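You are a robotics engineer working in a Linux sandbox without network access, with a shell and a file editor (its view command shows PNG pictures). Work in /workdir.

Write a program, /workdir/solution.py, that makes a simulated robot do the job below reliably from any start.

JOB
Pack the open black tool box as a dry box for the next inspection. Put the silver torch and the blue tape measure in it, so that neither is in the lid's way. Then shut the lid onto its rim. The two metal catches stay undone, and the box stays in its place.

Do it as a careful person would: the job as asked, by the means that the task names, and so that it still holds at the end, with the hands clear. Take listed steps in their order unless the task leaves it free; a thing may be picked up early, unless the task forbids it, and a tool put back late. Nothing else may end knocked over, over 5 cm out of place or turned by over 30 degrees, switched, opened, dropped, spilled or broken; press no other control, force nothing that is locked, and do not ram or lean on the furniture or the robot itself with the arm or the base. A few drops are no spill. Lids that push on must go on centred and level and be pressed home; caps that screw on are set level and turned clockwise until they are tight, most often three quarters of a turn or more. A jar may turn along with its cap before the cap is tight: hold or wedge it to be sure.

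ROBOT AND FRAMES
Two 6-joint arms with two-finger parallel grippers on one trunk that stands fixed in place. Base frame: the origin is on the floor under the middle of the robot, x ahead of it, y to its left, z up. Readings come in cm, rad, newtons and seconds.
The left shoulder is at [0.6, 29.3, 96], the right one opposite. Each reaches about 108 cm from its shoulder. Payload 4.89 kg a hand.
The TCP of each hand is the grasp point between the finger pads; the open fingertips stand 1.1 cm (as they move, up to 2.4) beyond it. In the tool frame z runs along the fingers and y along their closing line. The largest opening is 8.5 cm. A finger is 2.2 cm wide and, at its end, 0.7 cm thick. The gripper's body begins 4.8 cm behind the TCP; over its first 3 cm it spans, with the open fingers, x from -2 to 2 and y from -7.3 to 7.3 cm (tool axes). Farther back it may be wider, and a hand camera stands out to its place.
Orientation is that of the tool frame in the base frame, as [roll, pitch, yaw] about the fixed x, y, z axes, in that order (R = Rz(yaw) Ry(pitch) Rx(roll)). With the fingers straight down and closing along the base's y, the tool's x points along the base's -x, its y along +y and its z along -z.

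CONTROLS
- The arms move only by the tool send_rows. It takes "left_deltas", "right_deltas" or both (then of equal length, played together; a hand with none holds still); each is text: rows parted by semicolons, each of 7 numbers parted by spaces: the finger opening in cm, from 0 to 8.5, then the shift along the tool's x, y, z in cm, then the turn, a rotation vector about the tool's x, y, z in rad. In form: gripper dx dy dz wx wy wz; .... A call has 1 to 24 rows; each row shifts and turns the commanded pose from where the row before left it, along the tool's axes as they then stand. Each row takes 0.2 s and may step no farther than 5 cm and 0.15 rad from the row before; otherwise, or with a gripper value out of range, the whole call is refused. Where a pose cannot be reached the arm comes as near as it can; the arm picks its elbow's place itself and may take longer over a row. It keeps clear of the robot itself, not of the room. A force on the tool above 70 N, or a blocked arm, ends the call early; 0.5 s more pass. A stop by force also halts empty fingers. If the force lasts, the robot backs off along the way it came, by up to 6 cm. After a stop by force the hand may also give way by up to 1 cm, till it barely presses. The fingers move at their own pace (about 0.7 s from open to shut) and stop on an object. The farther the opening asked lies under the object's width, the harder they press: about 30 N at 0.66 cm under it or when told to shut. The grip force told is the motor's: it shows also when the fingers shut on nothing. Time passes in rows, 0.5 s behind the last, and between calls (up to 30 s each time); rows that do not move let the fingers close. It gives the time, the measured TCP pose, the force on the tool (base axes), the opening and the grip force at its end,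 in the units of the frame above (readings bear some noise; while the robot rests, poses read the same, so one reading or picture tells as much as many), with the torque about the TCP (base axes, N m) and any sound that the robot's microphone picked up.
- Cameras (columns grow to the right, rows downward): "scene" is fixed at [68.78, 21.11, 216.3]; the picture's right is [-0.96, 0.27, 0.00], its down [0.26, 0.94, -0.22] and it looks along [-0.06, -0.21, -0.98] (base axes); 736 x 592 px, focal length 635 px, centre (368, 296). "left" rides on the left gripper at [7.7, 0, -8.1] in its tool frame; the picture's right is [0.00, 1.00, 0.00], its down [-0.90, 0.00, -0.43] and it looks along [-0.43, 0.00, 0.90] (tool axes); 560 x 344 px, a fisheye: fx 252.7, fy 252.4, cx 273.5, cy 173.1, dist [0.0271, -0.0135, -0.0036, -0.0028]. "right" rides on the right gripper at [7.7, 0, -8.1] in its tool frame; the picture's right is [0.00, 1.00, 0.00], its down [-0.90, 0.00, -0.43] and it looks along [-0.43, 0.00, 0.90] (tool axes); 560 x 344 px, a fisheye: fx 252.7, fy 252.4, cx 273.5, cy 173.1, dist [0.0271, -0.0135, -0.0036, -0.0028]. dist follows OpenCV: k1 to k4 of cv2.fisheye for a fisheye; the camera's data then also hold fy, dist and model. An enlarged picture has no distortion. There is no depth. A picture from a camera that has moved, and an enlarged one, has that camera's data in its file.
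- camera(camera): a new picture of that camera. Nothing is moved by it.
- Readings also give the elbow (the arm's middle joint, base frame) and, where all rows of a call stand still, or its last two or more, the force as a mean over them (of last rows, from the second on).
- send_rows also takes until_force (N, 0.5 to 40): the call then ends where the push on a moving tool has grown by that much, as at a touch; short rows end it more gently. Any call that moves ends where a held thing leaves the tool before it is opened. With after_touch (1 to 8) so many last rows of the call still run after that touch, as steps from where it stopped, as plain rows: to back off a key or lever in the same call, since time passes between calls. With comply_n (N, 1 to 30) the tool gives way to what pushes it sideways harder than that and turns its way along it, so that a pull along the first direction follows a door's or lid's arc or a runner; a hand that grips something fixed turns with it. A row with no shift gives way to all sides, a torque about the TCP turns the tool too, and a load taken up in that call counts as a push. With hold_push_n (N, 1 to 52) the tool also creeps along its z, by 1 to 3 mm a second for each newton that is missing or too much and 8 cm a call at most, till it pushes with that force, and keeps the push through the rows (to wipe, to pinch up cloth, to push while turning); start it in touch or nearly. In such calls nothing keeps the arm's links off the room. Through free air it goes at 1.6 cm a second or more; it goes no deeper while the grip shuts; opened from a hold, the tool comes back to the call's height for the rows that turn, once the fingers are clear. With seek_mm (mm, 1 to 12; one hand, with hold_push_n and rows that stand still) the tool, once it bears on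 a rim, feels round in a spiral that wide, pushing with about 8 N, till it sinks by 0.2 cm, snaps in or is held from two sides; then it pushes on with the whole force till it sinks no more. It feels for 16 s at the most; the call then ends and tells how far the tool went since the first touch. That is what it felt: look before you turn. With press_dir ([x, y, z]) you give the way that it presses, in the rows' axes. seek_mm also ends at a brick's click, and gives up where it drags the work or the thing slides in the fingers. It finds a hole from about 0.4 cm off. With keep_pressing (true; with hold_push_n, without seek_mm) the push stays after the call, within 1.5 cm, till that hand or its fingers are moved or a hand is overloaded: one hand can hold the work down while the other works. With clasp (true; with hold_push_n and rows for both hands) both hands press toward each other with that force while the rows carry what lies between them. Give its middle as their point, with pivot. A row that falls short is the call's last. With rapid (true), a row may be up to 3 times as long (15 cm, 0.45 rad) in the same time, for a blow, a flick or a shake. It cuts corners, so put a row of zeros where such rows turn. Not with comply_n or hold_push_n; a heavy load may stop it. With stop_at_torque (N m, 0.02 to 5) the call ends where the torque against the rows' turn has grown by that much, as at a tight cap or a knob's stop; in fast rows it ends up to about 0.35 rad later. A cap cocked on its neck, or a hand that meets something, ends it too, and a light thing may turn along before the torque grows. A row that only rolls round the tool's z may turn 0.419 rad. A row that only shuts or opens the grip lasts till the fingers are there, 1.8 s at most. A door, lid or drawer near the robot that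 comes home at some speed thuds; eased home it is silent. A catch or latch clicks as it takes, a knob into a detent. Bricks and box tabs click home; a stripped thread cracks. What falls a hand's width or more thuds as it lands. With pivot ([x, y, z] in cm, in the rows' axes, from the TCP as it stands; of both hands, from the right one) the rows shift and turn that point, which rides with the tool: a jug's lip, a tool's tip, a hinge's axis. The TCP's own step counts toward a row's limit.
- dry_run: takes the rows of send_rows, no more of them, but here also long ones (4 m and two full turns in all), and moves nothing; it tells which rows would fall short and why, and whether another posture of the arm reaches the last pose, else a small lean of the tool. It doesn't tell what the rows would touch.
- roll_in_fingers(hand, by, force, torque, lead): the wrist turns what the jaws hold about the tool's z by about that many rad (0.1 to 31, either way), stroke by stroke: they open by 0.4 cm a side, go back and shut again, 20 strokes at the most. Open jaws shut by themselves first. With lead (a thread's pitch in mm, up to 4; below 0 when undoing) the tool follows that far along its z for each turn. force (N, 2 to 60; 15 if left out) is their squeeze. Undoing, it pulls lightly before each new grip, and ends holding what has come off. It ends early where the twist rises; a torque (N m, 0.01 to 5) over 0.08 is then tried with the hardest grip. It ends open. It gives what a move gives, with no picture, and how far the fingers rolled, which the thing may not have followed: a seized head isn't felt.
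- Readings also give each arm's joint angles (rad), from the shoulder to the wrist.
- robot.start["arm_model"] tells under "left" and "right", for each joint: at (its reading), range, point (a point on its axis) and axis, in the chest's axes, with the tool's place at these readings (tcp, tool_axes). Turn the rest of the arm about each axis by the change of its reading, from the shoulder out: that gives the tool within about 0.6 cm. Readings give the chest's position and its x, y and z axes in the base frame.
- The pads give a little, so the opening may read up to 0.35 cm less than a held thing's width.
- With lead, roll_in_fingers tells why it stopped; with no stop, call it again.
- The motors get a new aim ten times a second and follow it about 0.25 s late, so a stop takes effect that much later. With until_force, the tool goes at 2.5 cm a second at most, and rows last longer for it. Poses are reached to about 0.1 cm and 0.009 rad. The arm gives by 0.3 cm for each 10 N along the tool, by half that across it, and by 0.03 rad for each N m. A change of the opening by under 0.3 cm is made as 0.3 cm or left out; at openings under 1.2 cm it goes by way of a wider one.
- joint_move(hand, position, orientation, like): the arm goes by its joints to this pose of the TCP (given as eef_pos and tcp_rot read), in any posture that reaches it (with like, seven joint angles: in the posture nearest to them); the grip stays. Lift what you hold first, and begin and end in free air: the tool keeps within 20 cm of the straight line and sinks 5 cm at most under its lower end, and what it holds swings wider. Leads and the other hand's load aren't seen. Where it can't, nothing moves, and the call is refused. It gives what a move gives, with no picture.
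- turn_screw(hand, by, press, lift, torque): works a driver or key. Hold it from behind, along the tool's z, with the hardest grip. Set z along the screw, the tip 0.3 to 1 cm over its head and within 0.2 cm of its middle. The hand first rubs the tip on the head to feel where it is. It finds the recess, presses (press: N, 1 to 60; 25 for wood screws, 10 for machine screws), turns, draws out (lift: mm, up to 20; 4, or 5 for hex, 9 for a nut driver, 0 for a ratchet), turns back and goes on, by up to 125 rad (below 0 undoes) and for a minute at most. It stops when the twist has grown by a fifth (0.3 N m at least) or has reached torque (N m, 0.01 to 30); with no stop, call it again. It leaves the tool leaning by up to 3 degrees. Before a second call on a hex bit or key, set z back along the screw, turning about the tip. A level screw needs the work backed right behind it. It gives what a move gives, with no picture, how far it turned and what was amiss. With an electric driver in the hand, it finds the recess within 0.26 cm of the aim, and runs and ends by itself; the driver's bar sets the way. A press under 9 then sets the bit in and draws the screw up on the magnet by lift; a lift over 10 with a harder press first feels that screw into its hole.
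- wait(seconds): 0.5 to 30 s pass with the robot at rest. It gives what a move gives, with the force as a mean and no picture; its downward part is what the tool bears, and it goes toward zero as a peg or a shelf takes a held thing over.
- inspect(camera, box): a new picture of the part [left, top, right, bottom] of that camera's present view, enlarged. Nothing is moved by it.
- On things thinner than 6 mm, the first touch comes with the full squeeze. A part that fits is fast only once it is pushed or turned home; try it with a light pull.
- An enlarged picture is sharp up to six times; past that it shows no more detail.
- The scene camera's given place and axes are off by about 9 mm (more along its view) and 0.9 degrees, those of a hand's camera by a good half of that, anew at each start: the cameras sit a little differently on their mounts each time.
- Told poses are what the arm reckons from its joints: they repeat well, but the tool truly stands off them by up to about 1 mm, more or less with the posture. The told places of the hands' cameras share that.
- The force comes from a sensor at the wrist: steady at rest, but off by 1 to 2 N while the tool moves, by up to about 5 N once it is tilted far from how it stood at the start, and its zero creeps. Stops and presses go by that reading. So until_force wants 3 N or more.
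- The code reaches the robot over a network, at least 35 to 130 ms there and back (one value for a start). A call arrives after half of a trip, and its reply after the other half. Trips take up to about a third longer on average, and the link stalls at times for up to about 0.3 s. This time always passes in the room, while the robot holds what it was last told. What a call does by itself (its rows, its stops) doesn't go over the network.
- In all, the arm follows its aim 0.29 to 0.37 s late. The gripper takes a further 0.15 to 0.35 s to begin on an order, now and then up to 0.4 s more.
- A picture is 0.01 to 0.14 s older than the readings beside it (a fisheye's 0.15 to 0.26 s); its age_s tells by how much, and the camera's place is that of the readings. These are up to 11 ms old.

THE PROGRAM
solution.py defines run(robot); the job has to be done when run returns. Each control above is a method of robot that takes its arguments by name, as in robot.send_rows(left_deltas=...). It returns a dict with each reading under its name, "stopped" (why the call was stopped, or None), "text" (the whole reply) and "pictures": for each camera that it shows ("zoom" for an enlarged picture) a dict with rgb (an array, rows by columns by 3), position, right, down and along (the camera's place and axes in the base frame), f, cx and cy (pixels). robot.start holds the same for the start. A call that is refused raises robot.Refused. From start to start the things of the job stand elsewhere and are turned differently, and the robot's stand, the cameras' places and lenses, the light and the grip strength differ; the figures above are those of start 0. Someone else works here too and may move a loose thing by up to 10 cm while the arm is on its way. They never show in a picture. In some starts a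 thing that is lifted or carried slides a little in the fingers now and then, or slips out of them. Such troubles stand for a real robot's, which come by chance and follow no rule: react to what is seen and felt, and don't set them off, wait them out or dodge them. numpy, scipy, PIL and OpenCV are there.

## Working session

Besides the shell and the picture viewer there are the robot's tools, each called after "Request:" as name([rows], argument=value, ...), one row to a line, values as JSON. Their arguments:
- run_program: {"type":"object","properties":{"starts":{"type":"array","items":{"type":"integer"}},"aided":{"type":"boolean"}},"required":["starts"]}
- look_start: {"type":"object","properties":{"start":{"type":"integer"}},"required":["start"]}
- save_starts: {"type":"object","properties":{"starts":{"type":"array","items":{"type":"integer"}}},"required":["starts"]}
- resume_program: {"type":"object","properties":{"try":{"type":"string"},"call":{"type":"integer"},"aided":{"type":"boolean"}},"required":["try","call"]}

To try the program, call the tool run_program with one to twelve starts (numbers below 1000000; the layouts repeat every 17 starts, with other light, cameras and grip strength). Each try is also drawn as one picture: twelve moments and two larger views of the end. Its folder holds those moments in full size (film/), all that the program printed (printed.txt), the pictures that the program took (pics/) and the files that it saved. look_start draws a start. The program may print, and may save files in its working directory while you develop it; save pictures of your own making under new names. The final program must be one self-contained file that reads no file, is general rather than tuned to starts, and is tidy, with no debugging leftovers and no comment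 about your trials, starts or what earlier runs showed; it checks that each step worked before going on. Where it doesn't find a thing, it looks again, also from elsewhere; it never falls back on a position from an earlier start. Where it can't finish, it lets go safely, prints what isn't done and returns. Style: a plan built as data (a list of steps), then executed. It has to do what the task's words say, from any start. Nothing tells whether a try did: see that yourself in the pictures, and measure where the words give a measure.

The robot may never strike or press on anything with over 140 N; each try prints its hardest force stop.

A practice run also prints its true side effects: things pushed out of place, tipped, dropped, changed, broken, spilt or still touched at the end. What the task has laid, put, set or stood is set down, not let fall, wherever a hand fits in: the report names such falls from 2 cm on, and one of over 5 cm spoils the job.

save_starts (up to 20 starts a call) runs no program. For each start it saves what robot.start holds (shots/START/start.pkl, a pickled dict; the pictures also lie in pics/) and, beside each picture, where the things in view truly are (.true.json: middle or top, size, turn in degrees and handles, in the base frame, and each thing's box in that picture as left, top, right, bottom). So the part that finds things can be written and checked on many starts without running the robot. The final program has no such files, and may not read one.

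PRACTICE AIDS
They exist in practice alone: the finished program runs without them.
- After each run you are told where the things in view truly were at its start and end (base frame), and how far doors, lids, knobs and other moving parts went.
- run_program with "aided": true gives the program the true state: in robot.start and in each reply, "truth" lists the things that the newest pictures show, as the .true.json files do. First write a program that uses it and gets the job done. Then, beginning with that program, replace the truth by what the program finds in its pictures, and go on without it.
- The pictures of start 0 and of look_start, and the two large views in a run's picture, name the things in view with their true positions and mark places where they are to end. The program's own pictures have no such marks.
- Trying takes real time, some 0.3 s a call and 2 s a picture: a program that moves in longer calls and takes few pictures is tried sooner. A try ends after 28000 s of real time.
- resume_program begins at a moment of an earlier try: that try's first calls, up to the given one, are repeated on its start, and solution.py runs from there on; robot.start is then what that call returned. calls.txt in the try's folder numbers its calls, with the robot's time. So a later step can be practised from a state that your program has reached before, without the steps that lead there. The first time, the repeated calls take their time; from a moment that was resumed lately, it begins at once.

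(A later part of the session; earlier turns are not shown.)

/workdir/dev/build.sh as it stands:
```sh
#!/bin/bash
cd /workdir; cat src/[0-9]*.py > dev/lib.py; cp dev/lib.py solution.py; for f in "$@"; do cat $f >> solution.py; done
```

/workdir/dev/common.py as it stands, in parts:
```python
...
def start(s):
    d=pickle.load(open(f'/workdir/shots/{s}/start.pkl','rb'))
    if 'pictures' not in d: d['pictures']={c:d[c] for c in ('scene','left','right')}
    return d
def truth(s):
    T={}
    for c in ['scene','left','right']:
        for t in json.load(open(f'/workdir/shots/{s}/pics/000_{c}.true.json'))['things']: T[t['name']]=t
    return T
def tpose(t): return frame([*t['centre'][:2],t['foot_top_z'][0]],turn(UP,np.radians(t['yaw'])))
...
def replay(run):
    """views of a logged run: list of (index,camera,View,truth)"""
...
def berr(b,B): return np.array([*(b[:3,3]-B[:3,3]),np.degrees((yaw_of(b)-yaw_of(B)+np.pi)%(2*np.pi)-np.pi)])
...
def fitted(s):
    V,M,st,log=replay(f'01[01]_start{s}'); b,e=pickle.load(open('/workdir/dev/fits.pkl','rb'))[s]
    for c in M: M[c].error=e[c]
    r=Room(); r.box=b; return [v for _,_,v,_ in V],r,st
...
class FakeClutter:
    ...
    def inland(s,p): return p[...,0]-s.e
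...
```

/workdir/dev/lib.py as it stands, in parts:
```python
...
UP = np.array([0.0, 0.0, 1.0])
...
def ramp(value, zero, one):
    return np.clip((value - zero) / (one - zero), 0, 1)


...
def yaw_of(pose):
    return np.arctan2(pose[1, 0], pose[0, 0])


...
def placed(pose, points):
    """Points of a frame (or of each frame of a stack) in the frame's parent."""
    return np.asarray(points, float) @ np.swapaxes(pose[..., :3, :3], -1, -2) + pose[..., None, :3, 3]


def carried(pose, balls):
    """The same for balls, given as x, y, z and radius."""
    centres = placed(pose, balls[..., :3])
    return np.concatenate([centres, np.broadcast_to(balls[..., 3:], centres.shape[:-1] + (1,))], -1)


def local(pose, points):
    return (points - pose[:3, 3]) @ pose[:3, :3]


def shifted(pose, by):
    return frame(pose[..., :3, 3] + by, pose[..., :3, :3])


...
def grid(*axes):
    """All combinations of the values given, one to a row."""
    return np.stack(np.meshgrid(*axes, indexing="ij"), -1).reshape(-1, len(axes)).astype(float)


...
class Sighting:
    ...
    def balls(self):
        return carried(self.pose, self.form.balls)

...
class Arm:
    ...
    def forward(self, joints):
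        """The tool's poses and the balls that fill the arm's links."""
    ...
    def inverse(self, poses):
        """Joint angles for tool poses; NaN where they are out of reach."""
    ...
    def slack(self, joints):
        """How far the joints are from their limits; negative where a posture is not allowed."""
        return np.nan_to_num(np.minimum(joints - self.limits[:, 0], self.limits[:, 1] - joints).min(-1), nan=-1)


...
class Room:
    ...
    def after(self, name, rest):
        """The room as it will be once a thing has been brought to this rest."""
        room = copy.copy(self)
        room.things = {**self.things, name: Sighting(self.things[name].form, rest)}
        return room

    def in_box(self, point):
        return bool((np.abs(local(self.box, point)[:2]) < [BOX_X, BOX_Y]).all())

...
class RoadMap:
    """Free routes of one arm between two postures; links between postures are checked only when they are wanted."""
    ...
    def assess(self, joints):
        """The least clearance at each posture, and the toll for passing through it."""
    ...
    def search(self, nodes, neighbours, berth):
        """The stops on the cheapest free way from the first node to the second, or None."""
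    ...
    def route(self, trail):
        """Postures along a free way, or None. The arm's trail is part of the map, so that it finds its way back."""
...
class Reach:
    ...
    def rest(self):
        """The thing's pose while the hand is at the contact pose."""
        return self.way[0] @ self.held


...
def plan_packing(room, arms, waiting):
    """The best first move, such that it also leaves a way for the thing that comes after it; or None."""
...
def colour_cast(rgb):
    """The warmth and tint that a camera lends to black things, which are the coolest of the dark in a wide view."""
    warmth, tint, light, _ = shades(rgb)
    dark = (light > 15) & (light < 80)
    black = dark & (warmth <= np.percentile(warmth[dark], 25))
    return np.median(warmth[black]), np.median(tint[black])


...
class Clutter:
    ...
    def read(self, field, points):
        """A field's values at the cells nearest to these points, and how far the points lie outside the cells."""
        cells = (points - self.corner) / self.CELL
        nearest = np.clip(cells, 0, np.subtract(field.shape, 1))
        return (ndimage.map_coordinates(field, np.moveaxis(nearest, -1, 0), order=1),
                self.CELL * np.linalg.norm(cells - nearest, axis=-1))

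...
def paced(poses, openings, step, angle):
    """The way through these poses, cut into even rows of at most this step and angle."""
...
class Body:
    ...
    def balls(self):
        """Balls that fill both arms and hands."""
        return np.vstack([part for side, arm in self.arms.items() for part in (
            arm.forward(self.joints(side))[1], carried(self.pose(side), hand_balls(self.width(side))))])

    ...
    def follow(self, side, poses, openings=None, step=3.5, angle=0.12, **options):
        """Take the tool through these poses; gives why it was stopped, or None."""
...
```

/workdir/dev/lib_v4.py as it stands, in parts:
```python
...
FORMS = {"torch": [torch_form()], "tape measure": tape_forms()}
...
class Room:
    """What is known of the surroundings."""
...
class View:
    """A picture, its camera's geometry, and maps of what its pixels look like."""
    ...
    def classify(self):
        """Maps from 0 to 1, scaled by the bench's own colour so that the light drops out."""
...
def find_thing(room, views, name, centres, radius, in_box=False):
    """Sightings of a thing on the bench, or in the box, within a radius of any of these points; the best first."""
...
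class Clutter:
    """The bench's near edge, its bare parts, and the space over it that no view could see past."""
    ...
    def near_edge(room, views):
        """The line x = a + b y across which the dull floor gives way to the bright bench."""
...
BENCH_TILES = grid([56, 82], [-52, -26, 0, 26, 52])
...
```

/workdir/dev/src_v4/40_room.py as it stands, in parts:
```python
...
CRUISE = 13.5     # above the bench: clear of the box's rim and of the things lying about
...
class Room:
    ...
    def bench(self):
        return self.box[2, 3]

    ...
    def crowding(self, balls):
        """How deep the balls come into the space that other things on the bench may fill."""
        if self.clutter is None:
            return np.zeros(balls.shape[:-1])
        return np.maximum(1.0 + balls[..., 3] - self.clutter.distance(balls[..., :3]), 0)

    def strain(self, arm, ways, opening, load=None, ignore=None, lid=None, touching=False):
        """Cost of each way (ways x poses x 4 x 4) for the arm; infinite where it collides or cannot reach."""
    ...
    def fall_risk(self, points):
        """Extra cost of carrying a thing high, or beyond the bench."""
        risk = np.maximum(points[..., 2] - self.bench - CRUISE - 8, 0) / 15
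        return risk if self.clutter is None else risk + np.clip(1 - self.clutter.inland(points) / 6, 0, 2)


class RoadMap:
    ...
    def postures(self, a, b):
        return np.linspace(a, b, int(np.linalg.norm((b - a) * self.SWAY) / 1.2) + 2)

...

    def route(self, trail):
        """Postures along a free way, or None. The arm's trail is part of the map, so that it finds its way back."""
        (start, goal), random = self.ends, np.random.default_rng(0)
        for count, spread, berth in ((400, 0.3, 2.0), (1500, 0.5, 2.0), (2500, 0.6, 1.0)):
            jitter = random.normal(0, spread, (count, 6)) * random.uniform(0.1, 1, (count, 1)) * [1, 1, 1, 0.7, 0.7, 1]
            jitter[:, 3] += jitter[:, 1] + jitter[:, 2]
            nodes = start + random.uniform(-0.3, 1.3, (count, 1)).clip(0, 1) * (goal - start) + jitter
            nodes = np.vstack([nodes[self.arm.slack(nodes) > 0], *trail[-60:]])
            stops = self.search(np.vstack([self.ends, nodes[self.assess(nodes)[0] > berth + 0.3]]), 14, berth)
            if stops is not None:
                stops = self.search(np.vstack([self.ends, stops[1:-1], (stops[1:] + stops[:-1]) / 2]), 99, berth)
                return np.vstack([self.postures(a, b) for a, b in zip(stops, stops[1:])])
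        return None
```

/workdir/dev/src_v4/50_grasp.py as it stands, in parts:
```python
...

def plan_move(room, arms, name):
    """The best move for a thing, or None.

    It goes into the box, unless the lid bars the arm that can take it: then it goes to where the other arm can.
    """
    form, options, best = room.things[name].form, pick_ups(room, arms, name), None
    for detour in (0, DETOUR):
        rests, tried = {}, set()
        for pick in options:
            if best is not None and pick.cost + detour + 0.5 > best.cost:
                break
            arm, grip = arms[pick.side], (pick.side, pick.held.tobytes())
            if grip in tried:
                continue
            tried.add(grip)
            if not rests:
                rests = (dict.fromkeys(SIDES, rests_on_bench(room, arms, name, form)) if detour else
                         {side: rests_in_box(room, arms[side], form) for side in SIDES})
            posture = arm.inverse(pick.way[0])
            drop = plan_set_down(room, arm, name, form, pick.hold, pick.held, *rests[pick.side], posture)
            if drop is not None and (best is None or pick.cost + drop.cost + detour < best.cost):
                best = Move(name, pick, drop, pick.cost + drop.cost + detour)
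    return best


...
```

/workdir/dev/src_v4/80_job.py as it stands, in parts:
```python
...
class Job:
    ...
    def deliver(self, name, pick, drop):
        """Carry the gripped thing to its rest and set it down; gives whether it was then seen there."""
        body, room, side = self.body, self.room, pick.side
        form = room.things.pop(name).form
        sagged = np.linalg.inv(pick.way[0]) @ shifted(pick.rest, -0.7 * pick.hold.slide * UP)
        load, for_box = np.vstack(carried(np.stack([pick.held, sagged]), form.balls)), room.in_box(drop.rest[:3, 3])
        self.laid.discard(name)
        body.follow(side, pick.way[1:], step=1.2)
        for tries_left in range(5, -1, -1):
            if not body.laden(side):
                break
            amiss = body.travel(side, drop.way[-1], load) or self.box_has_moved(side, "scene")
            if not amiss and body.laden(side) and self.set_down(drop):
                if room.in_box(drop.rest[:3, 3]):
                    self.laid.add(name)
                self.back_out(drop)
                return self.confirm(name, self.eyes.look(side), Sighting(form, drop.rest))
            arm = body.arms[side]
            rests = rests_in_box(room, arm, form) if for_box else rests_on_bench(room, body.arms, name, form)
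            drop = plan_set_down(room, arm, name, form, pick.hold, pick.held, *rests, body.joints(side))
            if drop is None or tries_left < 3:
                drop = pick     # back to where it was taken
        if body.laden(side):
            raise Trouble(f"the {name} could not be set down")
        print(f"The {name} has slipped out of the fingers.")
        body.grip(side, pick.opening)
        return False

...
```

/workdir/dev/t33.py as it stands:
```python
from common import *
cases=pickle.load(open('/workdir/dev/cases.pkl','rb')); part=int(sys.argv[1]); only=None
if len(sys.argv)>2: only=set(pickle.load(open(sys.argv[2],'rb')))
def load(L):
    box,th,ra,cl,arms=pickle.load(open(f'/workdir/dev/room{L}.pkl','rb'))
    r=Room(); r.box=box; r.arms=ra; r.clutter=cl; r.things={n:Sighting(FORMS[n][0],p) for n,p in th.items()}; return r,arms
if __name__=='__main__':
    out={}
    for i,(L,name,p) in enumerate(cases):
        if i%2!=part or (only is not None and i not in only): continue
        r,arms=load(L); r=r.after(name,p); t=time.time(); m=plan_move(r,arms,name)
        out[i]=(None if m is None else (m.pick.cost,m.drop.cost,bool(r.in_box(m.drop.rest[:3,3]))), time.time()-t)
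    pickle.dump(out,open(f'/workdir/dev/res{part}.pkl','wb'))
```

```bash
cd /workdir/dev; cat > t42.py <<'E'
from common import *
import lib_v4
part=int(sys.argv[1]); g=np.random.default_rng(part)
def recast(rgb,w,t,k): return np.clip(np.asarray(rgb,float)*k*np.exp([w/2-t/3,2*t/3,-w/2-t/3]),0,255).astype(np.uint8)
for s in list(range(17,34))[part::2]:
    V,M,st,log=replay(f'01[01]_start{s}'); b,e=pickle.load(open('/workdir/dev/fits.pkl','rb'))[s]
    for c in M: M[c].error=e[c]
    r=Room(); r.box=b; T=truth(s%17); vs=[v for _,_,v,_ in V][:10]; cams=[c for _,c,_,_ in V][:10]; line=[]
    for mode in ('new','old','harsh'):
        if mode=='old':
            for v in vs: v.maps=lib_v4.View.classify(v)
        if mode=='harsh':
            H={c:(g.choice([-.25,.25]),g.choice([-.04,.04]),g.choice([.75,1.1])) for c in M}
            for v,c in zip(vs,cams):
                v.rgb=recast(v.rgb,*H[c]); v.maps=v.classify(*colour_cast(recast(st['pictures'][c]['rgb'],*H[c])))
        for name in FORMS:
            seen=find_thing(r,vs,name,BENCH_TILES,14)[0]; line.append('%.1f/%.2f'%(np.linalg.norm(berr(seen.pose,tpose(T[name]))[:2]),seen.score))
        line.append('edge %.1f |'%Clutter.near_edge(r,vs)[0])
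    print(s,*line,flush=True)
E
(python t42.py 0 > /tmp/a0 & python t42.py 1 > /tmp/a1; wait); cat /tmp/a0 /tmp/a1 | sort -n
```

```text
17 0.2/0.78 0.1/0.66 edge 57.5 | 0.2/0.77 0.3/0.65 edge 57.5 | 0.2/0.79 0.3/0.65 edge 57.5 |
18 0.6/0.77 0.1/0.67 edge 51.0 | 0.6/0.77 0.1/0.64 edge 51.0 | 0.6/0.78 0.1/0.66 edge 51.0 |
19 0.5/0.81 0.4/0.54 edge 46.5 | 0.5/0.80 0.4/0.51 edge 46.5 | 0.5/0.80 0.4/0.51 edge 46.5 |
20 0.1/0.84 0.2/0.71 edge 51.0 | 0.1/0.84 0.2/0.69 edge 51.0 | 0.1/0.84 0.2/0.74 edge 51.0 |
21 0.2/0.81 0.1/0.60 edge 57.0 | 0.2/0.80 0.1/0.67 edge 57.0 | 0.2/0.80 0.1/0.57 edge 57.0 |
22 0.1/0.85 0.2/0.64 edge 51.0 | 0.1/0.84 0.2/0.67 edge 51.0 | 0.1/0.84 0.2/0.63 edge 51.0 |
23 0.1/0.74 0.4/0.55 edge 57.0 | 0.1/0.74 0.4/0.52 edge 57.0 | 0.1/0.72 0.4/0.55 edge 57.0 |
24 0.2/0.78 0.4/0.71 edge 51.0 | 0.2/0.76 0.4/0.68 edge 51.0 | 0.2/0.78 0.4/0.71 edge 51.0 |
25 0.3/0.82 0.3/0.54 edge 51.0 | 0.3/0.83 0.3/0.58 edge 51.5 | 0.3/0.83 0.3/0.56 edge 51.5 |
26 0.2/0.75 0.2/0.70 edge 51.0 | 0.2/0.76 0.2/0.71 edge 51.0 | 0.2/0.74 0.2/0.71 edge 51.0 |
27 0.5/0.77 0.1/0.61 edge 52.0 | 0.5/0.75 0.1/0.58 edge 52.0 | 0.5/0.75 0.1/0.59 edge 53.0 |
28 0.4/0.83 0.3/0.67 edge 46.5 | 0.4/0.83 0.3/0.71 edge 46.5 | 0.4/0.82 0.3/0.65 edge 46.5 |
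29 0.2/0.80 0.2/0.59 edge 46.5 | 0.2/0.80 0.2/0.59 edge 46.5 | 0.2/0.80 0.2/0.56 edge 46.5 |
30 0.2/0.82 0.2/0.70 edge 51.0 | 0.2/0.82 0.2/0.71 edge 51.0 | 0.2/0.82 0.2/0.71 edge 51.0 |
31 0.1/0.81 0.2/0.65 edge 46.5 | 0.1/0.81 0.2/0.65 edge 46.5 | 0.1/0.81 0.2/0.62 edge 46.5 |
32 0.4/0.82 0.1/0.61 edge 51.5 | 0.4/0.83 0.1/0.69 edge 51.5 | 0.4/0.81 0.1/0.64 edge 51.0 |
33 0.4/0.80 0.2/0.67 edge 51.0 | 0.4/0.79 0.3/0.63 edge 51.0 | 0.4/0.76 0.2/0.67 edge 51.0 |
```

```bash
cd /workdir/dev; cat > t43.py <<'E'
from common import *
from t33 import load as loadroom, cases
def carry(r,arms,m):
    pick,drop=m.pick,m.drop; arm=arms[pick.side]; form=r.things[m.name].form
    r2=copy.copy(r); r2.things={k:v for k,v in r.things.items() if k!=m.name}
    sag=np.linalg.inv(pick.way[0])@shifted(pick.rest,-.7*pick.hold.slide*UP); ld=np.vstack(carried(np.stack([pick.held,sag]),form.balls))
    lift=plan_lift(r2,arm,pick,form) if 'plan_lift' in globals() else pick.way
    way=RoadMap(r2,arm,arm.inverse(lift[-1]),arm.inverse(drop.way[-1]),pick.hold.width,ld).route([])
    if way is None: return None
    L=paced(lift,np.zeros(len(lift)),1.2,.12)[0]; P=arm.forward(way)[0]; R=paced(P,np.zeros(len(P)),2.5,.1)[0]
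    mid=(pick.held@[*form.balls[:,:3].mean(0),1])[None,:3]
    L,R=placed(L,mid)[:,0],placed(R,mid)[:,0]; il,ir=r.clutter.inland(L),r.clutter.inland(R)
    return [il[0],il[-1],ir.min(),.2*len(L),.2*len(R),.2*(il<min(5,il[0]-.5)).sum(),.2*((ir<5)&~np.array([r.in_box(p) for p in R])).sum(),R[:,2].max()-r.bench]
if __name__=='__main__':
    print('L name  side  inland: start top min | t lift, route | t near edge lift, route | height')
    for L in list(range(17))[int(sys.argv[1])::2]:
        r,arms=loadroom(L); waiting=sorted(FORMS,key=lambda n:local(r.box,r.things[n].place)[1])
        for _ in range(4):
            if not waiting: break
            t=time.time(); m=plan_packing(r,arms,waiting); c=carry(r,arms,m)
            print('%2d %s %-5s'%(L,m.name[:4],m.pick.side),'NONE' if c is None else '%5.1f %5.1f %5.1f | %4.1f %4.1f | %4.1f %4.1f | %3.0f'%tuple(c),'cost %.2f %.2f'%(m.pick.cost,m.drop.cost),'' if r.in_box(m.drop.rest[:3,3]) else 'detour','%.0fs'%(time.time()-t),flush=True)
            r=r.after(m.name,m.drop.rest)
            if r.in_box(m.drop.rest[:3,3]): waiting.remove(m.name)
E
(python t43.py 0 > /tmp/a0 & python t43.py 1 > /tmp/a1; wait); cat /tmp/a0 /tmp/a1 | sort -s -n -k1,1 | tee /tmp/before.txt
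```

```text
L name  side  inland: start top min | t lift, route | t near edge lift, route | height
 0 tape left    4.6   4.6   5.3 |  2.8  3.2 |  0.0  0.0 |  25 cost 0.00 0.31  2s
 0 torc right  14.0  14.0  14.7 |  3.0  2.4 |  0.0  0.0 |  20 cost 0.00 0.27  1s
L name  side  inland: start top min | t lift, route | t near edge lift, route | height
 1 tape left   22.3  22.3  -7.6 |  2.8  7.4 |  0.0  3.0 |  49 cost 0.18 1.70  7s
 1 torc right  12.9  12.9  14.2 |  3.2  3.8 |  0.0  0.0 |  21 cost 0.00 0.45  1s
 2 tape left   10.3  10.2  11.0 |  2.8  3.0 |  0.0  0.0 |  24 cost 0.02 0.24  2s
 2 torc right  11.3  11.3  12.9 |  3.0  4.2 |  0.0  0.0 |  22 cost 0.00 0.49  1s
 3 torc right   9.2   7.3   8.9 |  3.2  2.2 |  0.0  0.0 |  21 cost 0.28 0.50  2s
 3 tape left   23.2  22.3  15.0 |  2.8  2.2 |  0.0  0.0 |  24 cost 0.02 0.23  1s
 4 tape left   13.8  13.8   5.6 |  2.8  2.2 |  0.0  0.0 |  24 cost 0.00 0.25  11s
 4 torc right  17.1  16.6   4.7 |  3.2  8.6 |  0.0  0.2 |  44 cost 0.27 1.16 detour 5s
 4 torc left   15.0  15.0  16.1 |  3.2  1.8 |  0.0  0.0 |  21 cost 0.00 0.28  1s
 5 torc right  13.9  14.3  13.4 |  3.0  2.0 |  0.0  0.0 |  20 cost 0.95 0.36  8s
 5 tape left   23.1  19.4   6.6 |  3.0  7.4 |  0.0  0.0 |  45 cost 0.25 0.71 detour 3s
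 5 tape right  10.2   8.5   9.6 |  2.8  3.4 |  0.0  0.0 |  25 cost 0.02 0.38  1s
 6 torc right  15.9  15.9  16.8 |  3.0  3.2 |  0.0  0.0 |  20 cost 0.00 0.35  1s
 6 tape left   23.9  19.9  15.2 |  3.0  3.8 |  0.0  0.0 |  26 cost 1.05 0.44  0s
 7 tape left   25.8  25.8  19.9 |  3.0  4.8 |  0.0  0.0 |  23 cost 0.76 0.28  9s
 7 torc left   11.2   7.5   7.8 |  3.2  5.4 |  0.0  0.0 |  38 cost 1.68 2.24  3s
 8 torc right  11.0  11.0  12.6 |  3.2  4.4 |  0.0  0.0 |  21 cost 0.00 0.51  2s
 8 tape left    5.9   5.9   4.4 |  2.8  3.0 |  0.0  0.8 |  30 cost 0.00 0.28  1s
 9 tape left   25.8  25.8   8.1 |  2.8  2.8 |  0.0  0.0 |  25 cost 0.00 0.22  7s
 9 torc right   8.3  -0.9  -0.1 |  3.6  9.2 |  2.2  2.6 |  43 cost 1.41 0.76 detour 4s
 9 torc left   10.5  10.5  11.7 |  3.2  3.4 |  0.0  0.0 |  20 cost 0.04 0.45  2s
10 torc right  14.7  14.2   8.5 |  3.2  3.8 |  0.0  0.0 |  21 cost 0.04 0.65  2s
10 tape left   14.5  16.3   9.3 |  2.8  2.2 |  0.0  0.0 |  25 cost 0.02 0.24  0s
11 tape left   18.4  18.6  19.6 |  2.8  2.4 |  0.0  0.0 |  24 cost 0.07 0.33  2s
11 torc right  17.0  17.0  10.7 |  3.0  3.4 |  0.0  0.0 |  28 cost 0.00 0.29  2s
12 torc right  17.8  17.8  14.1 |  3.2  3.8 |  0.0  0.0 |  25 cost 0.00 0.40  2s
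12 tape left   16.2  14.4  13.1 |  2.8  2.0 |  0.0  0.0 |  24 cost 0.18 0.15  1s
13 tape left   14.9  14.9  15.5 |  2.8  3.2 |  0.0  0.0 |  24 cost 0.00 0.18  2s
13 torc right  12.7  12.7  13.3 |  3.2  3.2 |  0.0  0.0 |  21 cost 0.00 0.36  1s
14 torc right  12.8  12.8  14.4 |  3.2  3.2 |  0.0  0.0 |  22 cost 0.00 0.43  2s
14 tape left    7.3   8.3  10.0 |  2.8  2.8 |  0.0  0.0 |  24 cost 0.02 0.22  1s
15 tape left    7.7   7.7   8.7 |  2.8  3.2 |  0.0  0.0 |  25 cost 0.00 0.31  2s
15 torc right  20.7  20.9  21.1 |  3.0  2.6 |  0.0  0.0 |  20 cost 0.56 0.26  1s
16 torc right  21.5  20.2  11.1 |  3.0  3.0 |  0.0  0.0 |  20 cost 0.26 0.42  6s
16 tape left   22.6  15.9   7.0 |  3.2  8.2 |  0.0  0.0 |  50 cost 0.13 0.52 detour 4s
16 tape right  10.5  10.5  11.1 |  2.8  3.2 |  0.0  0.0 |  24 cost 0.02 0.32  1s
```

```bash
cd /workdir; python - <<'E'
p='src/40_room.py'; s=open(p).read()
s=s.replace('''        """Extra cost of carrying a thing high, or beyond the bench."""
        risk = np.maximum(points[..., 2] - self.bench - CRUISE - 8, 0) / 15
        return risk if self.clutter is None else risk + np.clip(1 - self.clutter.inland(points) / 6, 0, 2)
''','''        """Extra cost of carrying a thing high, or near or beyond the bench's edge."""
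        high = np.maximum(points[..., 2] - self.bench - CRUISE - 8, 0)
        return high / 15 + 8 * ramp(self.clutter.inland(points), 14, -4) ** 2
''')
open(p,'w').write(s)
p='src/50_grasp.py'; s=open(p).read()
s=s.replace('''def plan_move(room, arms, name):''','''def plan_lift(room, arm, pick, load):
    """The way up for a gripped thing: the way by which the hand came, unless another keeps it farther from the edge."""
    came = pick.way[:, :3, 3] - pick.way[0, :3, 3]
    tops, part = grid([0, 6, 12], [-12, -6, 0, 6, 12], [came[-1, 2]]), np.linspace(0, 1, len(came) - 2)[:, None]
    offsets = np.array([came] + [np.vstack([0 * near, near / 2, near + part * (top - near)])
                                 for near in (came[2], came[2, 2] * UP) for top in tops])
    ways = shifted(pick.way[0], offsets)
    cost = (room.strain(arm, ways[:, 2:], pick.hold.width, load) + room.fall_risk(ways[..., :3, 3]).mean(-1)
            + 0.6 * room.crowding(carried(ways[:, 2:], load)).max((-1, -2))
            + 0.015 * np.linalg.norm(offsets - came, axis=-1).max(-1))
    return ways[cost.argmin()]


def plan_move(room, arms, name):''')
open(p,'w').write(s)
p='src/80_job.py'; s=open(p).read()
s=s.replace("        body.follow(side, pick.way[1:], step=1.2)\n","        body.follow(side, plan_lift(room, body.arms[side], pick, load)[1:], step=1.2)\n")
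open(p,'w').write(s)
E
dev/build.sh; cd dev; sed -i 's/plan_lift(r2,arm,pick,form)/plan_lift(r2,arm,pick,ld)/' t43.py; (python t43.py 0 > /tmp/a0 & python t43.py 1 > /tmp/a1; wait); cat /tmp/a0 /tmp/a1 | sort -s -n -k1,1
```

```text
L name  side  inland: start top min | t lift, route | t near edge lift, route | height
 0 tape left    4.6  16.6  16.1 |  3.6  2.6 |  0.0  0.0 |  23 cost 0.00 0.31  2s
 0 torc right  14.0  14.0  14.7 |  3.0  2.4 |  0.0  0.0 |  20 cost 0.00 0.27  1s
L name  side  inland: start top min | t lift, route | t near edge lift, route | height
 1 tape left   22.3  22.3  -7.5 |  2.8  8.2 |  0.0  2.6 |  49 cost 0.18 1.70  7s
 1 torc right  12.9  12.9  14.2 |  3.2  3.8 |  0.0  0.0 |  21 cost 0.00 0.45  1s
 2 tape left   10.3  16.3  16.6 |  3.2  2.4 |  0.0  0.0 |  24 cost 0.02 0.24  2s
 2 torc right  11.3  17.3  18.3 |  3.4  4.0 |  0.0  0.0 |  21 cost 0.00 0.49  2s
 3 torc right   9.5  21.5  16.9 |  3.8  2.6 |  0.0  0.0 |  25 cost 0.28 0.50  2s
 3 tape left   23.2  22.3  15.0 |  2.8  2.2 |  0.0  0.0 |  24 cost 0.02 0.23  1s
 4 tape left   13.8  13.8   5.6 |  2.8  3.0 |  0.0  0.0 |  24 cost 0.00 0.25  10s
 4 torc right  17.1  16.6   4.7 |  3.2  9.0 |  0.0  0.2 |  44 cost 0.27 1.16 detour 5s
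 4 torc left   15.0  15.0  16.1 |  3.2  1.8 |  0.0  0.0 |  21 cost 0.00 0.28  1s
 5 torc right  13.9  14.3  13.4 |  3.0  2.0 |  0.0  0.0 |  20 cost 0.95 0.36  8s
 5 tape left   23.1  19.4   6.6 |  3.0  7.4 |  0.0  0.0 |  45 cost 0.25 0.71 detour 3s
 5 tape right  10.5  16.5  17.3 |  3.0  3.2 |  0.0  0.0 |  25 cost 0.02 0.38  1s
 6 torc right  15.9  15.9  16.8 |  3.0  3.2 |  0.0  0.0 |  20 cost 0.00 0.35  1s
 6 tape left   23.9  19.9  15.2 |  3.0  3.8 |  0.0  0.0 |  26 cost 1.05 0.44  0s
 7 tape left   25.8  25.8  19.9 |  3.0  4.8 |  0.0  0.0 |  23 cost 0.76 0.28  7s
 7 torc left   11.2  11.7  10.0 |  3.4  6.4 |  0.0  0.0 |  43 cost 1.68 2.24  3s
 8 torc right  11.0  17.0  18.2 |  3.4  4.2 |  0.0  0.0 |  21 cost 0.00 0.51  2s
 8 tape left    5.9  17.9   4.7 |  3.8  4.4 |  0.0  0.4 |  32 cost 0.00 0.28  1s
 9 tape left   25.8  25.8   8.1 |  2.8  2.8 |  0.0  0.0 |  25 cost 0.00 0.22  6s
 9 torc right   8.3  20.9  10.5 |  4.6  8.0 |  0.0  0.0 |  44 cost 1.41 0.76 detour 3s
 9 torc left   10.5  16.5  17.4 |  3.2  3.4 |  0.0  0.0 |  20 cost 0.04 0.45  2s
10 torc right  14.7  14.2   8.5 |  3.2  3.8 |  0.0  0.0 |  21 cost 0.04 0.65  2s
10 tape left   14.5  16.3   9.3 |  2.8  2.2 |  0.0  0.0 |  24 cost 0.02 0.24  0s
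11 tape left   18.4  18.6  19.6 |  2.8  2.4 |  0.0  0.0 |  24 cost 0.07 0.33  2s
11 torc right  17.0  17.0  11.3 |  3.0  3.4 |  0.0  0.0 |  28 cost 0.00 0.29  1s
12 torc right  17.8  17.8  14.1 |  3.2  3.8 |  0.0  0.0 |  25 cost 0.00 0.40  2s
12 tape left   16.2  14.4  13.1 |  2.8  2.0 |  0.0  0.0 |  24 cost 0.18 0.15  1s
13 tape left   14.9  14.9  15.5 |  2.8  3.2 |  0.0  0.0 |  24 cost 0.00 0.18  2s
13 torc right  12.7  18.7  16.3 |  3.4  3.2 |  0.0  0.0 |  21 cost 0.00 0.36  1s
14 torc right  12.8  12.8  14.4 |  3.2  3.2 |  0.0  0.0 |  22 cost 0.00 0.43  2s
14 tape left    7.3  19.1  19.6 |  3.6  2.4 |  0.0  0.0 |  24 cost 0.02 0.22  1s
15 tape left    7.7  19.7  19.9 |  3.6  2.6 |  0.0  0.0 |  24 cost 0.00 0.31  2s
15 torc right  20.7  20.6  20.8 |  3.0  2.6 |  0.0  0.0 |  20 cost 0.56 0.26  1s
16 torc right  21.5  20.2  11.1 |  3.0  3.0 |  0.0  0.0 |  20 cost 0.26 0.42  6s
16 tape left   22.6  15.9  10.1 |  3.2  8.4 |  0.0  0.0 |  50 cost 0.13 0.52 detour 4s
16 tape right  10.5  16.5  16.7 |  3.0  3.0 |  0.0  0.0 |  24 cost 0.02 0.32  1s
```

```bash
cd /workdir/dev; cat > t44.py <<'E'
from t43 import *
r,arms=loadroom(1); m=plan_packing(r,arms,['tape measure','torch']); pick,drop=m.pick,m.drop; arm=arms[pick.side]; form=r.things[m.name].form
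print('box',r.box[:3,3],np.degrees(yaw_of(r.box)),'edge',r.clutter.edge,'pick',pick.way[0][:3,3],pick.way[0][:3,2],'drop',drop.way[0][:3,3],drop.way[0][:3,2],drop.way[-1][:3,3])
print(arm.inverse(pick.way[-1]),arm.inverse(drop.way[-1]))
r2=copy.copy(r); r2.things={k:v for k,v in r.things.items() if k!=m.name}
sag=np.linalg.inv(pick.way[0])@shifted(pick.rest,-.7*pick.hold.slide*UP); ld=np.vstack(carried(np.stack([pick.held,sag]),form.balls))
rm=RoadMap(r2,arm,arm.inverse(pick.way[-1]),arm.inverse(drop.way[-1]),pick.hold.width,ld)
way=rm.route([]); print(arm.forward(way[::12])[0][:,:3,3].round(0).tolist())
(start,goal)=rm.ends
for seed in range(4):
    random=np.random.default_rng(seed); count,spread,berth=2500,.5,2.
    jitter = random.normal(0, spread, (count, 6)) * random.uniform(0.1, 1, (count, 1)) * [1, 1, 1, 0.7, 0.7, 1]
    jitter[:, 3] += jitter[:, 1] + jitter[:, 2]
    nodes = start + random.uniform(-0.3, 1.3, (count, 1)).clip(0, 1) * (goal - start) + jitter
    nodes=nodes[arm.slack(nodes)>0]; t=time.time(); st=rm.search(np.vstack([rm.ends,nodes[rm.assess(nodes)[0]>berth+.3]]),14,berth)
    print(seed,None if st is None else arm.forward(st)[0][:,:3,3].round(0).tolist(),time.time()-t)
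E
python t44.py
cat > t45.py <<'E'
from t43 import *
part=int(sys.argv[1]); out=[]
for i,(L,name,p) in enumerate(cases):
    if i%8!=part: continue
    r,arms=loadroom(L); r=r.after(name,p); m=plan_move(r,arms,name)
    if m is None: continue
    c=carry(r,arms,m)
    if c is None: print(i,L,name,'no route'); continue
    out.append(c)
    if c[5]>0.3 or c[6]>.5 : print(i,L,name[:4],'%5.1f %5.1f %5.1f | %4.1f %4.1f | %4.1f %4.1f | %3.0f'%tuple(c),flush=True)
print(len(out),np.mean(out,0))
E
(python t45.py 0 > /tmp/a0 & python t45.py 3 > /tmp/a1; wait); cat /tmp/a0 /tmp/a1
```

```text
80 1 tape  16.7  19.2  -6.5 |  3.0  8.6 |  0.0  2.8 |  48
200 4 torc  11.8  12.0  -0.3 |  3.2 10.2 |  0.0  1.8 |  51
408 8 tape   6.7  13.2   4.2 |  3.8  3.8 |  0.0  0.6 |  25
792 16 tape  28.7  26.0   0.1 |  3.2 10.2 |  0.0  1.8 |  46
800 16 tape  27.6  25.4   0.6 |  3.0 11.4 |  0.0  1.8 |  46
808 16 tape  30.1  23.7   3.5 |  3.4 10.0 |  0.0  0.6 |  44
101 [16.08 17.86 12.92  3.12  3.97  0.    0.11 26.53]
75 1 tape  18.9  21.5  -6.7 |  3.0 10.2 |  0.0  2.8 |  49
795 16 tape  25.6  25.6   0.7 |  2.8 11.2 |  0.0  1.8 |  46
803 16 tape  29.9  25.5   0.5 |  3.2 11.4 |  0.0  1.8 |  46
811 16 tape  28.4  25.6   0.2 |  3.0  9.8 |  0.0  2.6 |  44
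100 [16.43 18.52 13.48  3.16  4.01  0.    0.1  26.63]Traceback (most recent call last):
  File "/workdir/dev/t44.py", line 1, in <module>
    from t43 import *
  File "/workdir/dev/t43.py", line 2, in <module>
    from t33 import load as loadroom, cases
  File "/workdir/dev/t33.py", line 2, in <module>
    cases=pickle.load(open('/workdir/dev/cases.pkl','rb')); part=int(sys.argv[1]); only=None
                                                                     ~~~~~~~~^^^
IndexError: list index out of range
```

```bash
cd /workdir/dev; python t44.py 0
```

```text
box [67.47 -7.76 93.1 ] -13.767452151628595 edge [50.5  -0.02] pick [72.24 28.13 97.11] [-0.41 -0.28 -0.87] drop [56.29 -3.01 97.61] [-0.01  0.5  -0.87] [ 56.29  -3.01 113.6 ]
[-0.08  0.76  0.5   0.79  1.32  0.45] [ 0.67  0.71  0.61  0.96  1.97 -0.81]
[[72.0, 28.0, 114.0], [67.0, 27.0, 121.0], [60.0, 23.0, 128.0], [51.0, 18.0, 137.0], [43.0, 11.0, 142.0], [49.0, 5.0, 136.0], [57.0, 0.0, 124.0], [58.0, -2.0, 116.0]]
0 [[72.0, 28.0, 114.0], [69.0, 28.0, 118.0], [67.0, 24.0, 117.0], [64.0, 26.0, 124.0], [61.0, 24.0, 128.0], [61.0, 17.0, 140.0], [43.0, 12.0, 137.0], [53.0, 2.0, 127.0], [57.0, -2.0, 117.0], [61.0, -3.0, 117.0], [56.0, -3.0, 114.0]] 0.502666711807251
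1 [[72.0, 28.0, 114.0], [70.0, 27.0, 119.0], [70.0, 26.0, 122.0], [68.0, 25.0, 125.0], [64.0, 24.0, 131.0], [56.0, 23.0, 138.0], [46.0, 19.0, 132.0], [45.0, 16.0, 131.0], [47.0, 9.0, 128.0], [51.0, 5.0, 125.0], [54.0, 3.0, 122.0], [58.0, 2.0, 119.0], [56.0, -3.0, 114.0]] 0.5892438888549805
2 [[72.0, 28.0, 114.0], [70.0, 25.0, 116.0], [68.0, 24.0, 115.0], [61.0, 25.0, 123.0], [53.0, 26.0, 129.0], [49.0, 21.0, 136.0], [44.0, 6.0, 128.0], [52.0, 3.0, 126.0], [60.0, -3.0, 128.0], [60.0, -4.0, 123.0], [60.0, -3.0, 118.0], [56.0, -3.0, 114.0]] 0.5720388889312744
3 [[72.0, 28.0, 114.0], [69.0, 26.0, 117.0], [73.0, 25.0, 120.0], [68.0, 26.0, 126.0], [56.0, 26.0, 140.0], [61.0, 11.0, 141.0], [56.0, -1.0, 128.0], [56.0, -1.0, 120.0], [53.0, -1.0, 118.0], [57.0, 0.0, 116.0], [56.0, -3.0, 114.0]] 0.3549458980560303
```

```bash
cd /workdir; python - <<'E'
p='src/40_room.py'; s=open(p).read()
a=s.index("    def route(self, trail):"); b=s.index("        return None\n",a)
s=s[:a]+'''    def scatter(self, random, count, spread, berth, trail):
        """Free postures round about the direct way. The arm's trail is among them, so that it finds its way back."""
        start, goal = self.ends
        jitter = random.normal(0, spread, (count, 6)) * random.uniform(0.1, 1, (count, 1)) * [1, 1, 1, 0.7, 0.7, 1]
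        jitter[:, 3] += jitter[:, 1] + jitter[:, 2]
        nodes = start + random.uniform(-0.3, 1.3, (count, 1)).clip(0, 1) * (goal - start) + jitter
        nodes = np.vstack([nodes[self.arm.slack(nodes) > 0], *trail[-60:]])
        return np.vstack([self.ends, nodes[self.assess(nodes)[0] > berth + 0.3]])

    def route(self, trail):
        """Postures along a free way, or None. For a load, the best parts of several ways are joined."""
        random = np.random.default_rng(0)
        for count, spread, berth in ((400, 0.3, 2.0), (1500, 0.5, 2.0), (2500, 0.6, 1.0)):
            ways = [self.search(self.scatter(random, count, spread, berth, trail), 14, berth)
                    for _ in range(1 if self.load is None else 8)]
            ways = [stops for stops in ways if stops is not None]
            if ways:
                nodes = [part for stops in ways for part in (stops[1:-1], (stops[1:] + stops[:-1]) / 2)]
                stops = self.search(np.vstack([self.ends, *nodes]), 30, berth)
                stops = ways[0] if stops is None else stops
                return np.vstack([self.postures(a, b) for a, b in zip(stops, stops[1:])])
'''+s[b:]
open(p,'w').write(s)
E
dev/build.sh; cd dev; (python t43.py 0 > /tmp/a0 & python t43.py 1 > /tmp/a1; wait); cat /tmp/a0 /tmp/a1 | sort -s -n -k1,1 | awk '$NF+0>0' | grep -E '^ ?(1|4|5|7|8|9|16) '; (python t45.py 0 > /tmp/a0 & python t45.py 3 > /tmp/a1; wait); cat /tmp/a0 /tmp/a1
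```

```text
 1 tape left   22.3  22.3  -5.3 |  2.8  7.0 |  0.0  2.6 |  43 cost 0.18 1.70  9s
 1 torc right  12.9  12.9  14.2 |  3.2  3.8 |  0.0  0.0 |  21 cost 0.00 0.45  2s
 4 tape left   13.8  13.8   5.6 |  2.8  2.4 |  0.0  0.0 |  24 cost 0.00 0.25  11s
 4 torc right  17.1  16.6   4.7 |  3.2  9.6 |  0.0  0.2 |  43 cost 0.27 1.16 detour 6s
 4 torc left   15.0  15.0  16.1 |  3.2  1.8 |  0.0  0.0 |  21 cost 0.00 0.28  1s
 5 torc right  13.9  14.3  13.4 |  3.0  2.0 |  0.0  0.0 |  20 cost 0.95 0.36  8s
 5 tape left   23.1  19.4   6.6 |  3.0  7.4 |  0.0  0.0 |  44 cost 0.25 0.71 detour 5s
 5 tape right  10.5  16.5  17.3 |  3.0  3.2 |  0.0  0.0 |  24 cost 0.02 0.38  2s
 7 tape left   25.8  25.8  21.0 |  3.0  5.2 |  0.0  0.0 |  24 cost 0.76 0.28  9s
 7 torc left   11.2  11.7  11.5 |  3.4  6.2 |  0.0  0.0 |  39 cost 1.68 2.24  5s
 8 torc right  11.0  17.0  18.2 |  3.4  4.2 |  0.0  0.0 |  21 cost 0.00 0.51  2s
 8 tape left    5.9  17.9   5.8 |  3.8  4.4 |  0.0  0.0 |  33 cost 0.00 0.28  2s
 9 tape left   25.8  25.8   8.1 |  2.8  3.0 |  0.0  0.0 |  25 cost 0.00 0.22  8s
 9 torc right   8.3  20.9  10.5 |  4.6  8.0 |  0.0  0.0 |  43 cost 1.41 0.76 detour 5s
 9 torc left   10.5  16.5  17.4 |  3.2  3.4 |  0.0  0.0 |  20 cost 0.04 0.45  2s
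16 torc right  21.5  20.2  11.1 |  3.0  3.0 |  0.0  0.0 |  20 cost 0.26 0.42  7s
16 tape left   22.6  15.9  10.5 |  3.2  7.8 |  0.0  0.0 |  44 cost 0.13 0.52 detour 7s
16 tape right  10.5  16.5  16.7 |  3.0  3.0 |  0.0  0.0 |  24 cost 0.02 0.32  2s
101 [16.08 17.86 13.26  3.12  4.13  0.    0.01 26.44]
100 [16.43 18.52 13.77  3.16  4.05  0.    0.01 26.29]
```

```bash
cd /workdir/dev; cat > t46.py <<'E'
from t43 import *
r,arms=loadroom(1); m=plan_packing(r,arms,['tape measure','torch']); pick,drop=m.pick,m.drop; arm=arms[pick.side]; form=r.things[m.name].form
r2=copy.copy(r); r2.things={k:v for k,v in r.things.items() if k!=m.name}
sag=np.linalg.inv(pick.way[0])@shifted(pick.rest,-.7*pick.hold.slide*UP); ld=np.vstack(carried(np.stack([pick.held,sag]),form.balls))
rm=RoadMap(r2,arm,arm.inverse(pick.way[-1]),arm.inverse(drop.way[-1]),pick.hold.width,ld)
for count,spread in ((400,.3),(1500,.3),(1500,.5)):
  for seed in range(2):
    random=np.random.default_rng(seed); t=time.time()
    ways=[rm.search(rm.scatter(random,count,spread,2.,[]),14,2.) for _ in range(8)]; ways=[w for w in ways if w is not None]
    if not ways: print(count,spread,'none'); continue
    nodes=[part for s in ways for part in (s[1:-1],(s[1:]+s[:-1])/2)]
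    s=rm.search(np.vstack([rm.ends,*nodes]),30,2.)
    if s is None: print(count,spread,len(ways),'join failed'); continue
    q=np.vstack([rm.postures(a,b) for a,b in zip(s,s[1:])]); P=arm.forward(q)[0][:,:3,3]
    print(count,spread,len(ways),'inland %.1f height %.0f cost %.0f'%(r.clutter.inland(P).min(),P[:,2].max()-r.bench,1.2*rm.assess(q)[1].sum()),'%.1fs'%(time.time()-t))
E
python t46.py 0
```

```text
400 0.3 7 inland -5.4 height 44 cost 458 2.0s
400 0.3 8 inland -2.5 height 45 cost 417 2.0s
1500 0.3 8 inland 0.7 height 43 cost 332 3.3s
1500 0.3 8 inland 1.3 height 43 cost 325 3.3s
1500 0.5 8 inland 5.7 height 46 cost 239 2.7s
1500 0.5 8 inland 2.6 height 46 cost 304 3.2s
```

```bash
cd /workdir; python - <<'E'
p='src/40_room.py'; s=open(p).read()
a=s.index("    def route(self, trail):"); b=s.index("        return None\n",a)+len("        return None\n")
s=s[:a]+'''    def daring(self, way):
        """Whether a way takes a load high up or close to the bench's edge."""
        return self.load is not None and self.room.fall_risk(self.arm.forward(way)[0][:, :3, 3]).max() > 1.5

    def route(self, trail):
        """Postures along a free way, or None. While the way is daring, more are sought and their best parts joined."""
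        random, nodes, way = np.random.default_rng(0), self.ends, None
        for count, spread, berth in [(400, 0.3, 2.0)] + 7 * [(1500, 0.5, 2.0)] + [(2500, 0.6, 1.0)]:
            if way is not None and (berth < 2 or not self.daring(way)):
                break
            stops = self.search(self.scatter(random, count, spread, berth, trail), 14, berth)
            if stops is not None:
                nodes = np.vstack([nodes, stops[1:-1], (stops[1:] + stops[:-1]) / 2])
                joined = self.search(nodes, 30, berth)
                stops = stops if joined is None else joined
                way = np.vstack([self.postures(a, b) for a, b in zip(stops, stops[1:])])
        return way
'''+s[b:]
open(p,'w').write(s)
E
dev/build.sh; awk 'length>120' solution.py; cd dev; (python t43.py 0 > /tmp/a0 & python t43.py 1 > /tmp/a1; wait); cat /tmp/a0 /tmp/a1 | sort -s -n -k1,1 | grep -E '^ ?(1|4|5|7|8|9|16) '; (python t45.py 0 > /tmp/a0 & python t45.py 3 > /tmp/a1; wait); cat /tmp/a0 /tmp/a1
```

```text
 1 tape left   22.3  22.3   5.0 |  2.8  7.4 |  0.0  0.0 |  47 cost 0.18 1.70  16s
 1 torc right  12.9  12.9  14.2 |  3.2  3.8 |  0.0  0.0 |  21 cost 0.00 0.45  2s
 4 tape left   13.8  13.8   5.6 |  2.8  3.2 |  0.0  0.0 |  26 cost 0.00 0.25  17s
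 4 torc right  17.1  16.6   4.7 |  3.2 10.2 |  0.0  0.2 |  42 cost 0.27 1.16 detour 17s
 4 torc left   15.0  15.0  16.1 |  3.2  1.8 |  0.0  0.0 |  21 cost 0.00 0.28  1s
 5 torc right  13.9  14.3  13.4 |  3.0  2.0 |  0.0  0.0 |  20 cost 0.95 0.36  10s
 5 tape left   23.1  19.4   6.6 |  3.0  7.6 |  0.0  0.0 |  46 cost 0.25 0.71 detour 13s
 5 tape right  10.5  16.5  17.3 |  3.0  3.2 |  0.0  0.0 |  25 cost 0.02 0.38  2s
 7 tape left   25.8  25.8  19.9 |  3.0  4.8 |  0.0  0.0 |  23 cost 0.76 0.28  10s
 7 torc left   11.2  11.7  12.5 |  3.4  5.0 |  0.0  0.0 |  40 cost 1.68 2.24  10s
 8 torc right  11.0  17.0  18.2 |  3.4  4.2 |  0.0  0.0 |  21 cost 0.00 0.51  2s
 8 tape left    5.9  17.9   5.5 |  3.8  4.0 |  0.0  0.0 |  29 cost 0.00 0.28  10s
 9 tape left   25.8  25.8   8.1 |  2.8  2.8 |  0.0  0.0 |  25 cost 0.00 0.22  9s
 9 torc right   8.3  20.9  10.5 |  4.6 10.0 |  0.0  0.0 |  43 cost 1.41 0.76 detour 8s
 9 torc left   10.5  16.5  17.4 |  3.2  3.4 |  0.0  0.0 |  20 cost 0.04 0.45  2s
16 torc right  21.5  20.2  11.1 |  3.0  3.0 |  0.0  0.0 |  20 cost 0.26 0.42  8s
16 tape left   22.6  15.9  10.5 |  3.2  8.2 |  0.0  0.0 |  46 cost 0.13 0.52 detour 16s
16 tape right  10.5  16.5  16.7 |  3.0  3.0 |  0.0  0.0 |  24 cost 0.02 0.32  1s
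101 [16.08 17.86 13.43  3.12  4.05  0.    0.01 26.49]
100 [16.43 18.52 13.88  3.16  4.04  0.    0.01 26.63]
```

```bash
cd /workdir/dev; cat > t47.py <<'E'
from t43 import *
for L in (1,4,8,9,16):
    r,arms=loadroom(L); waiting=sorted(FORMS,key=lambda n:local(r.box,r.things[n].place)[1])
    while waiting:
        m=plan_packing(r,arms,waiting); t=time.process_time(); c=carry(r,arms,m); print(L,m.name,'%.1f'%(time.process_time()-t))
        r=r.after(m.name,m.drop.rest)
        if r.in_box(m.drop.rest[:3,3]): waiting.remove(m.name)
E
python t47.py 0; OMP_NUM_THREADS=1 OPENBLAS_NUM_THREADS=1 python -m cProfile -s cumtime t47.py 0 | grep -E 'route|search|scatter|assess|dijkstra|cdist|sort|csr|__setitem__' | head -20
```

```text
1 tape measure 6.6
1 torch 0.1
4 tape measure 2.6
4 torch 8.3
4 torch 0.1
8 torch 0.1
8 tape measure 6.4
9 tape measure 0.1
9 torch 2.7
9 torch 0.1
16 torch 0.1
16 tape measure 9.1
16 tape measure 0.2
       13    0.005    0.000   41.371    3.182 lib.py:542(route)
    16322    0.333    0.000   37.762    0.002 lib.py:491(assess)
       98    0.739    0.008   37.273    0.380 lib.py:503(search)
    45004    0.138    0.000    5.642    0.000 distance.py:2793(cdist)
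    45004    5.441    0.000    5.441    0.000 {built-in method scipy.spatial._distance_pybind.cdist_euclidean}
       49    0.024    0.000    4.060    0.083 lib.py:529(scatter)
    32324    0.103    0.000    1.572    0.000 _index.py:124(__setitem__)
   276929    0.118    0.000    0.119    0.000 {built-in method builtins.sorted}
    32324    0.050    0.000    0.050    0.000 {built-in method scipy.sparse._sparsetools.csr_sample_offsets}
       98    0.000    0.000    0.029    0.000 fromnumeric.py:968(sort)
       98    0.024    0.000    0.024    0.000 {method 'sort' of 'numpy.ndarray' objects}
     1562    0.002    0.000    0.014    0.000 fromnumeric.py:1129(argsort)
     1562    0.010    0.000    0.010    0.000 {method 'argsort' of 'numpy.ndarray' objects}
    65040    0.006    0.000    0.006    0.000 _csr.py:127(_swap)
       98    0.002    0.000    0.002    0.000 {built-in method scipy.sparse._sparsetools.coo_tocsr}
        1    0.000    0.000    0.001    0.001 _csr.py:1(<module>)
        9    0.000    0.000    0.001    0.000 __init__.py:756(search)
     5892    0.001    0.000    0.001    0.000 _csr.py:55(tocsr)
      127    0.000    0.000    0.001    0.000 enum.py:355(__setitem__)
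     1562    0.000    0.000    0.000    0.000 fromnumeric.py:1125(_argsort_dispatcher)
```

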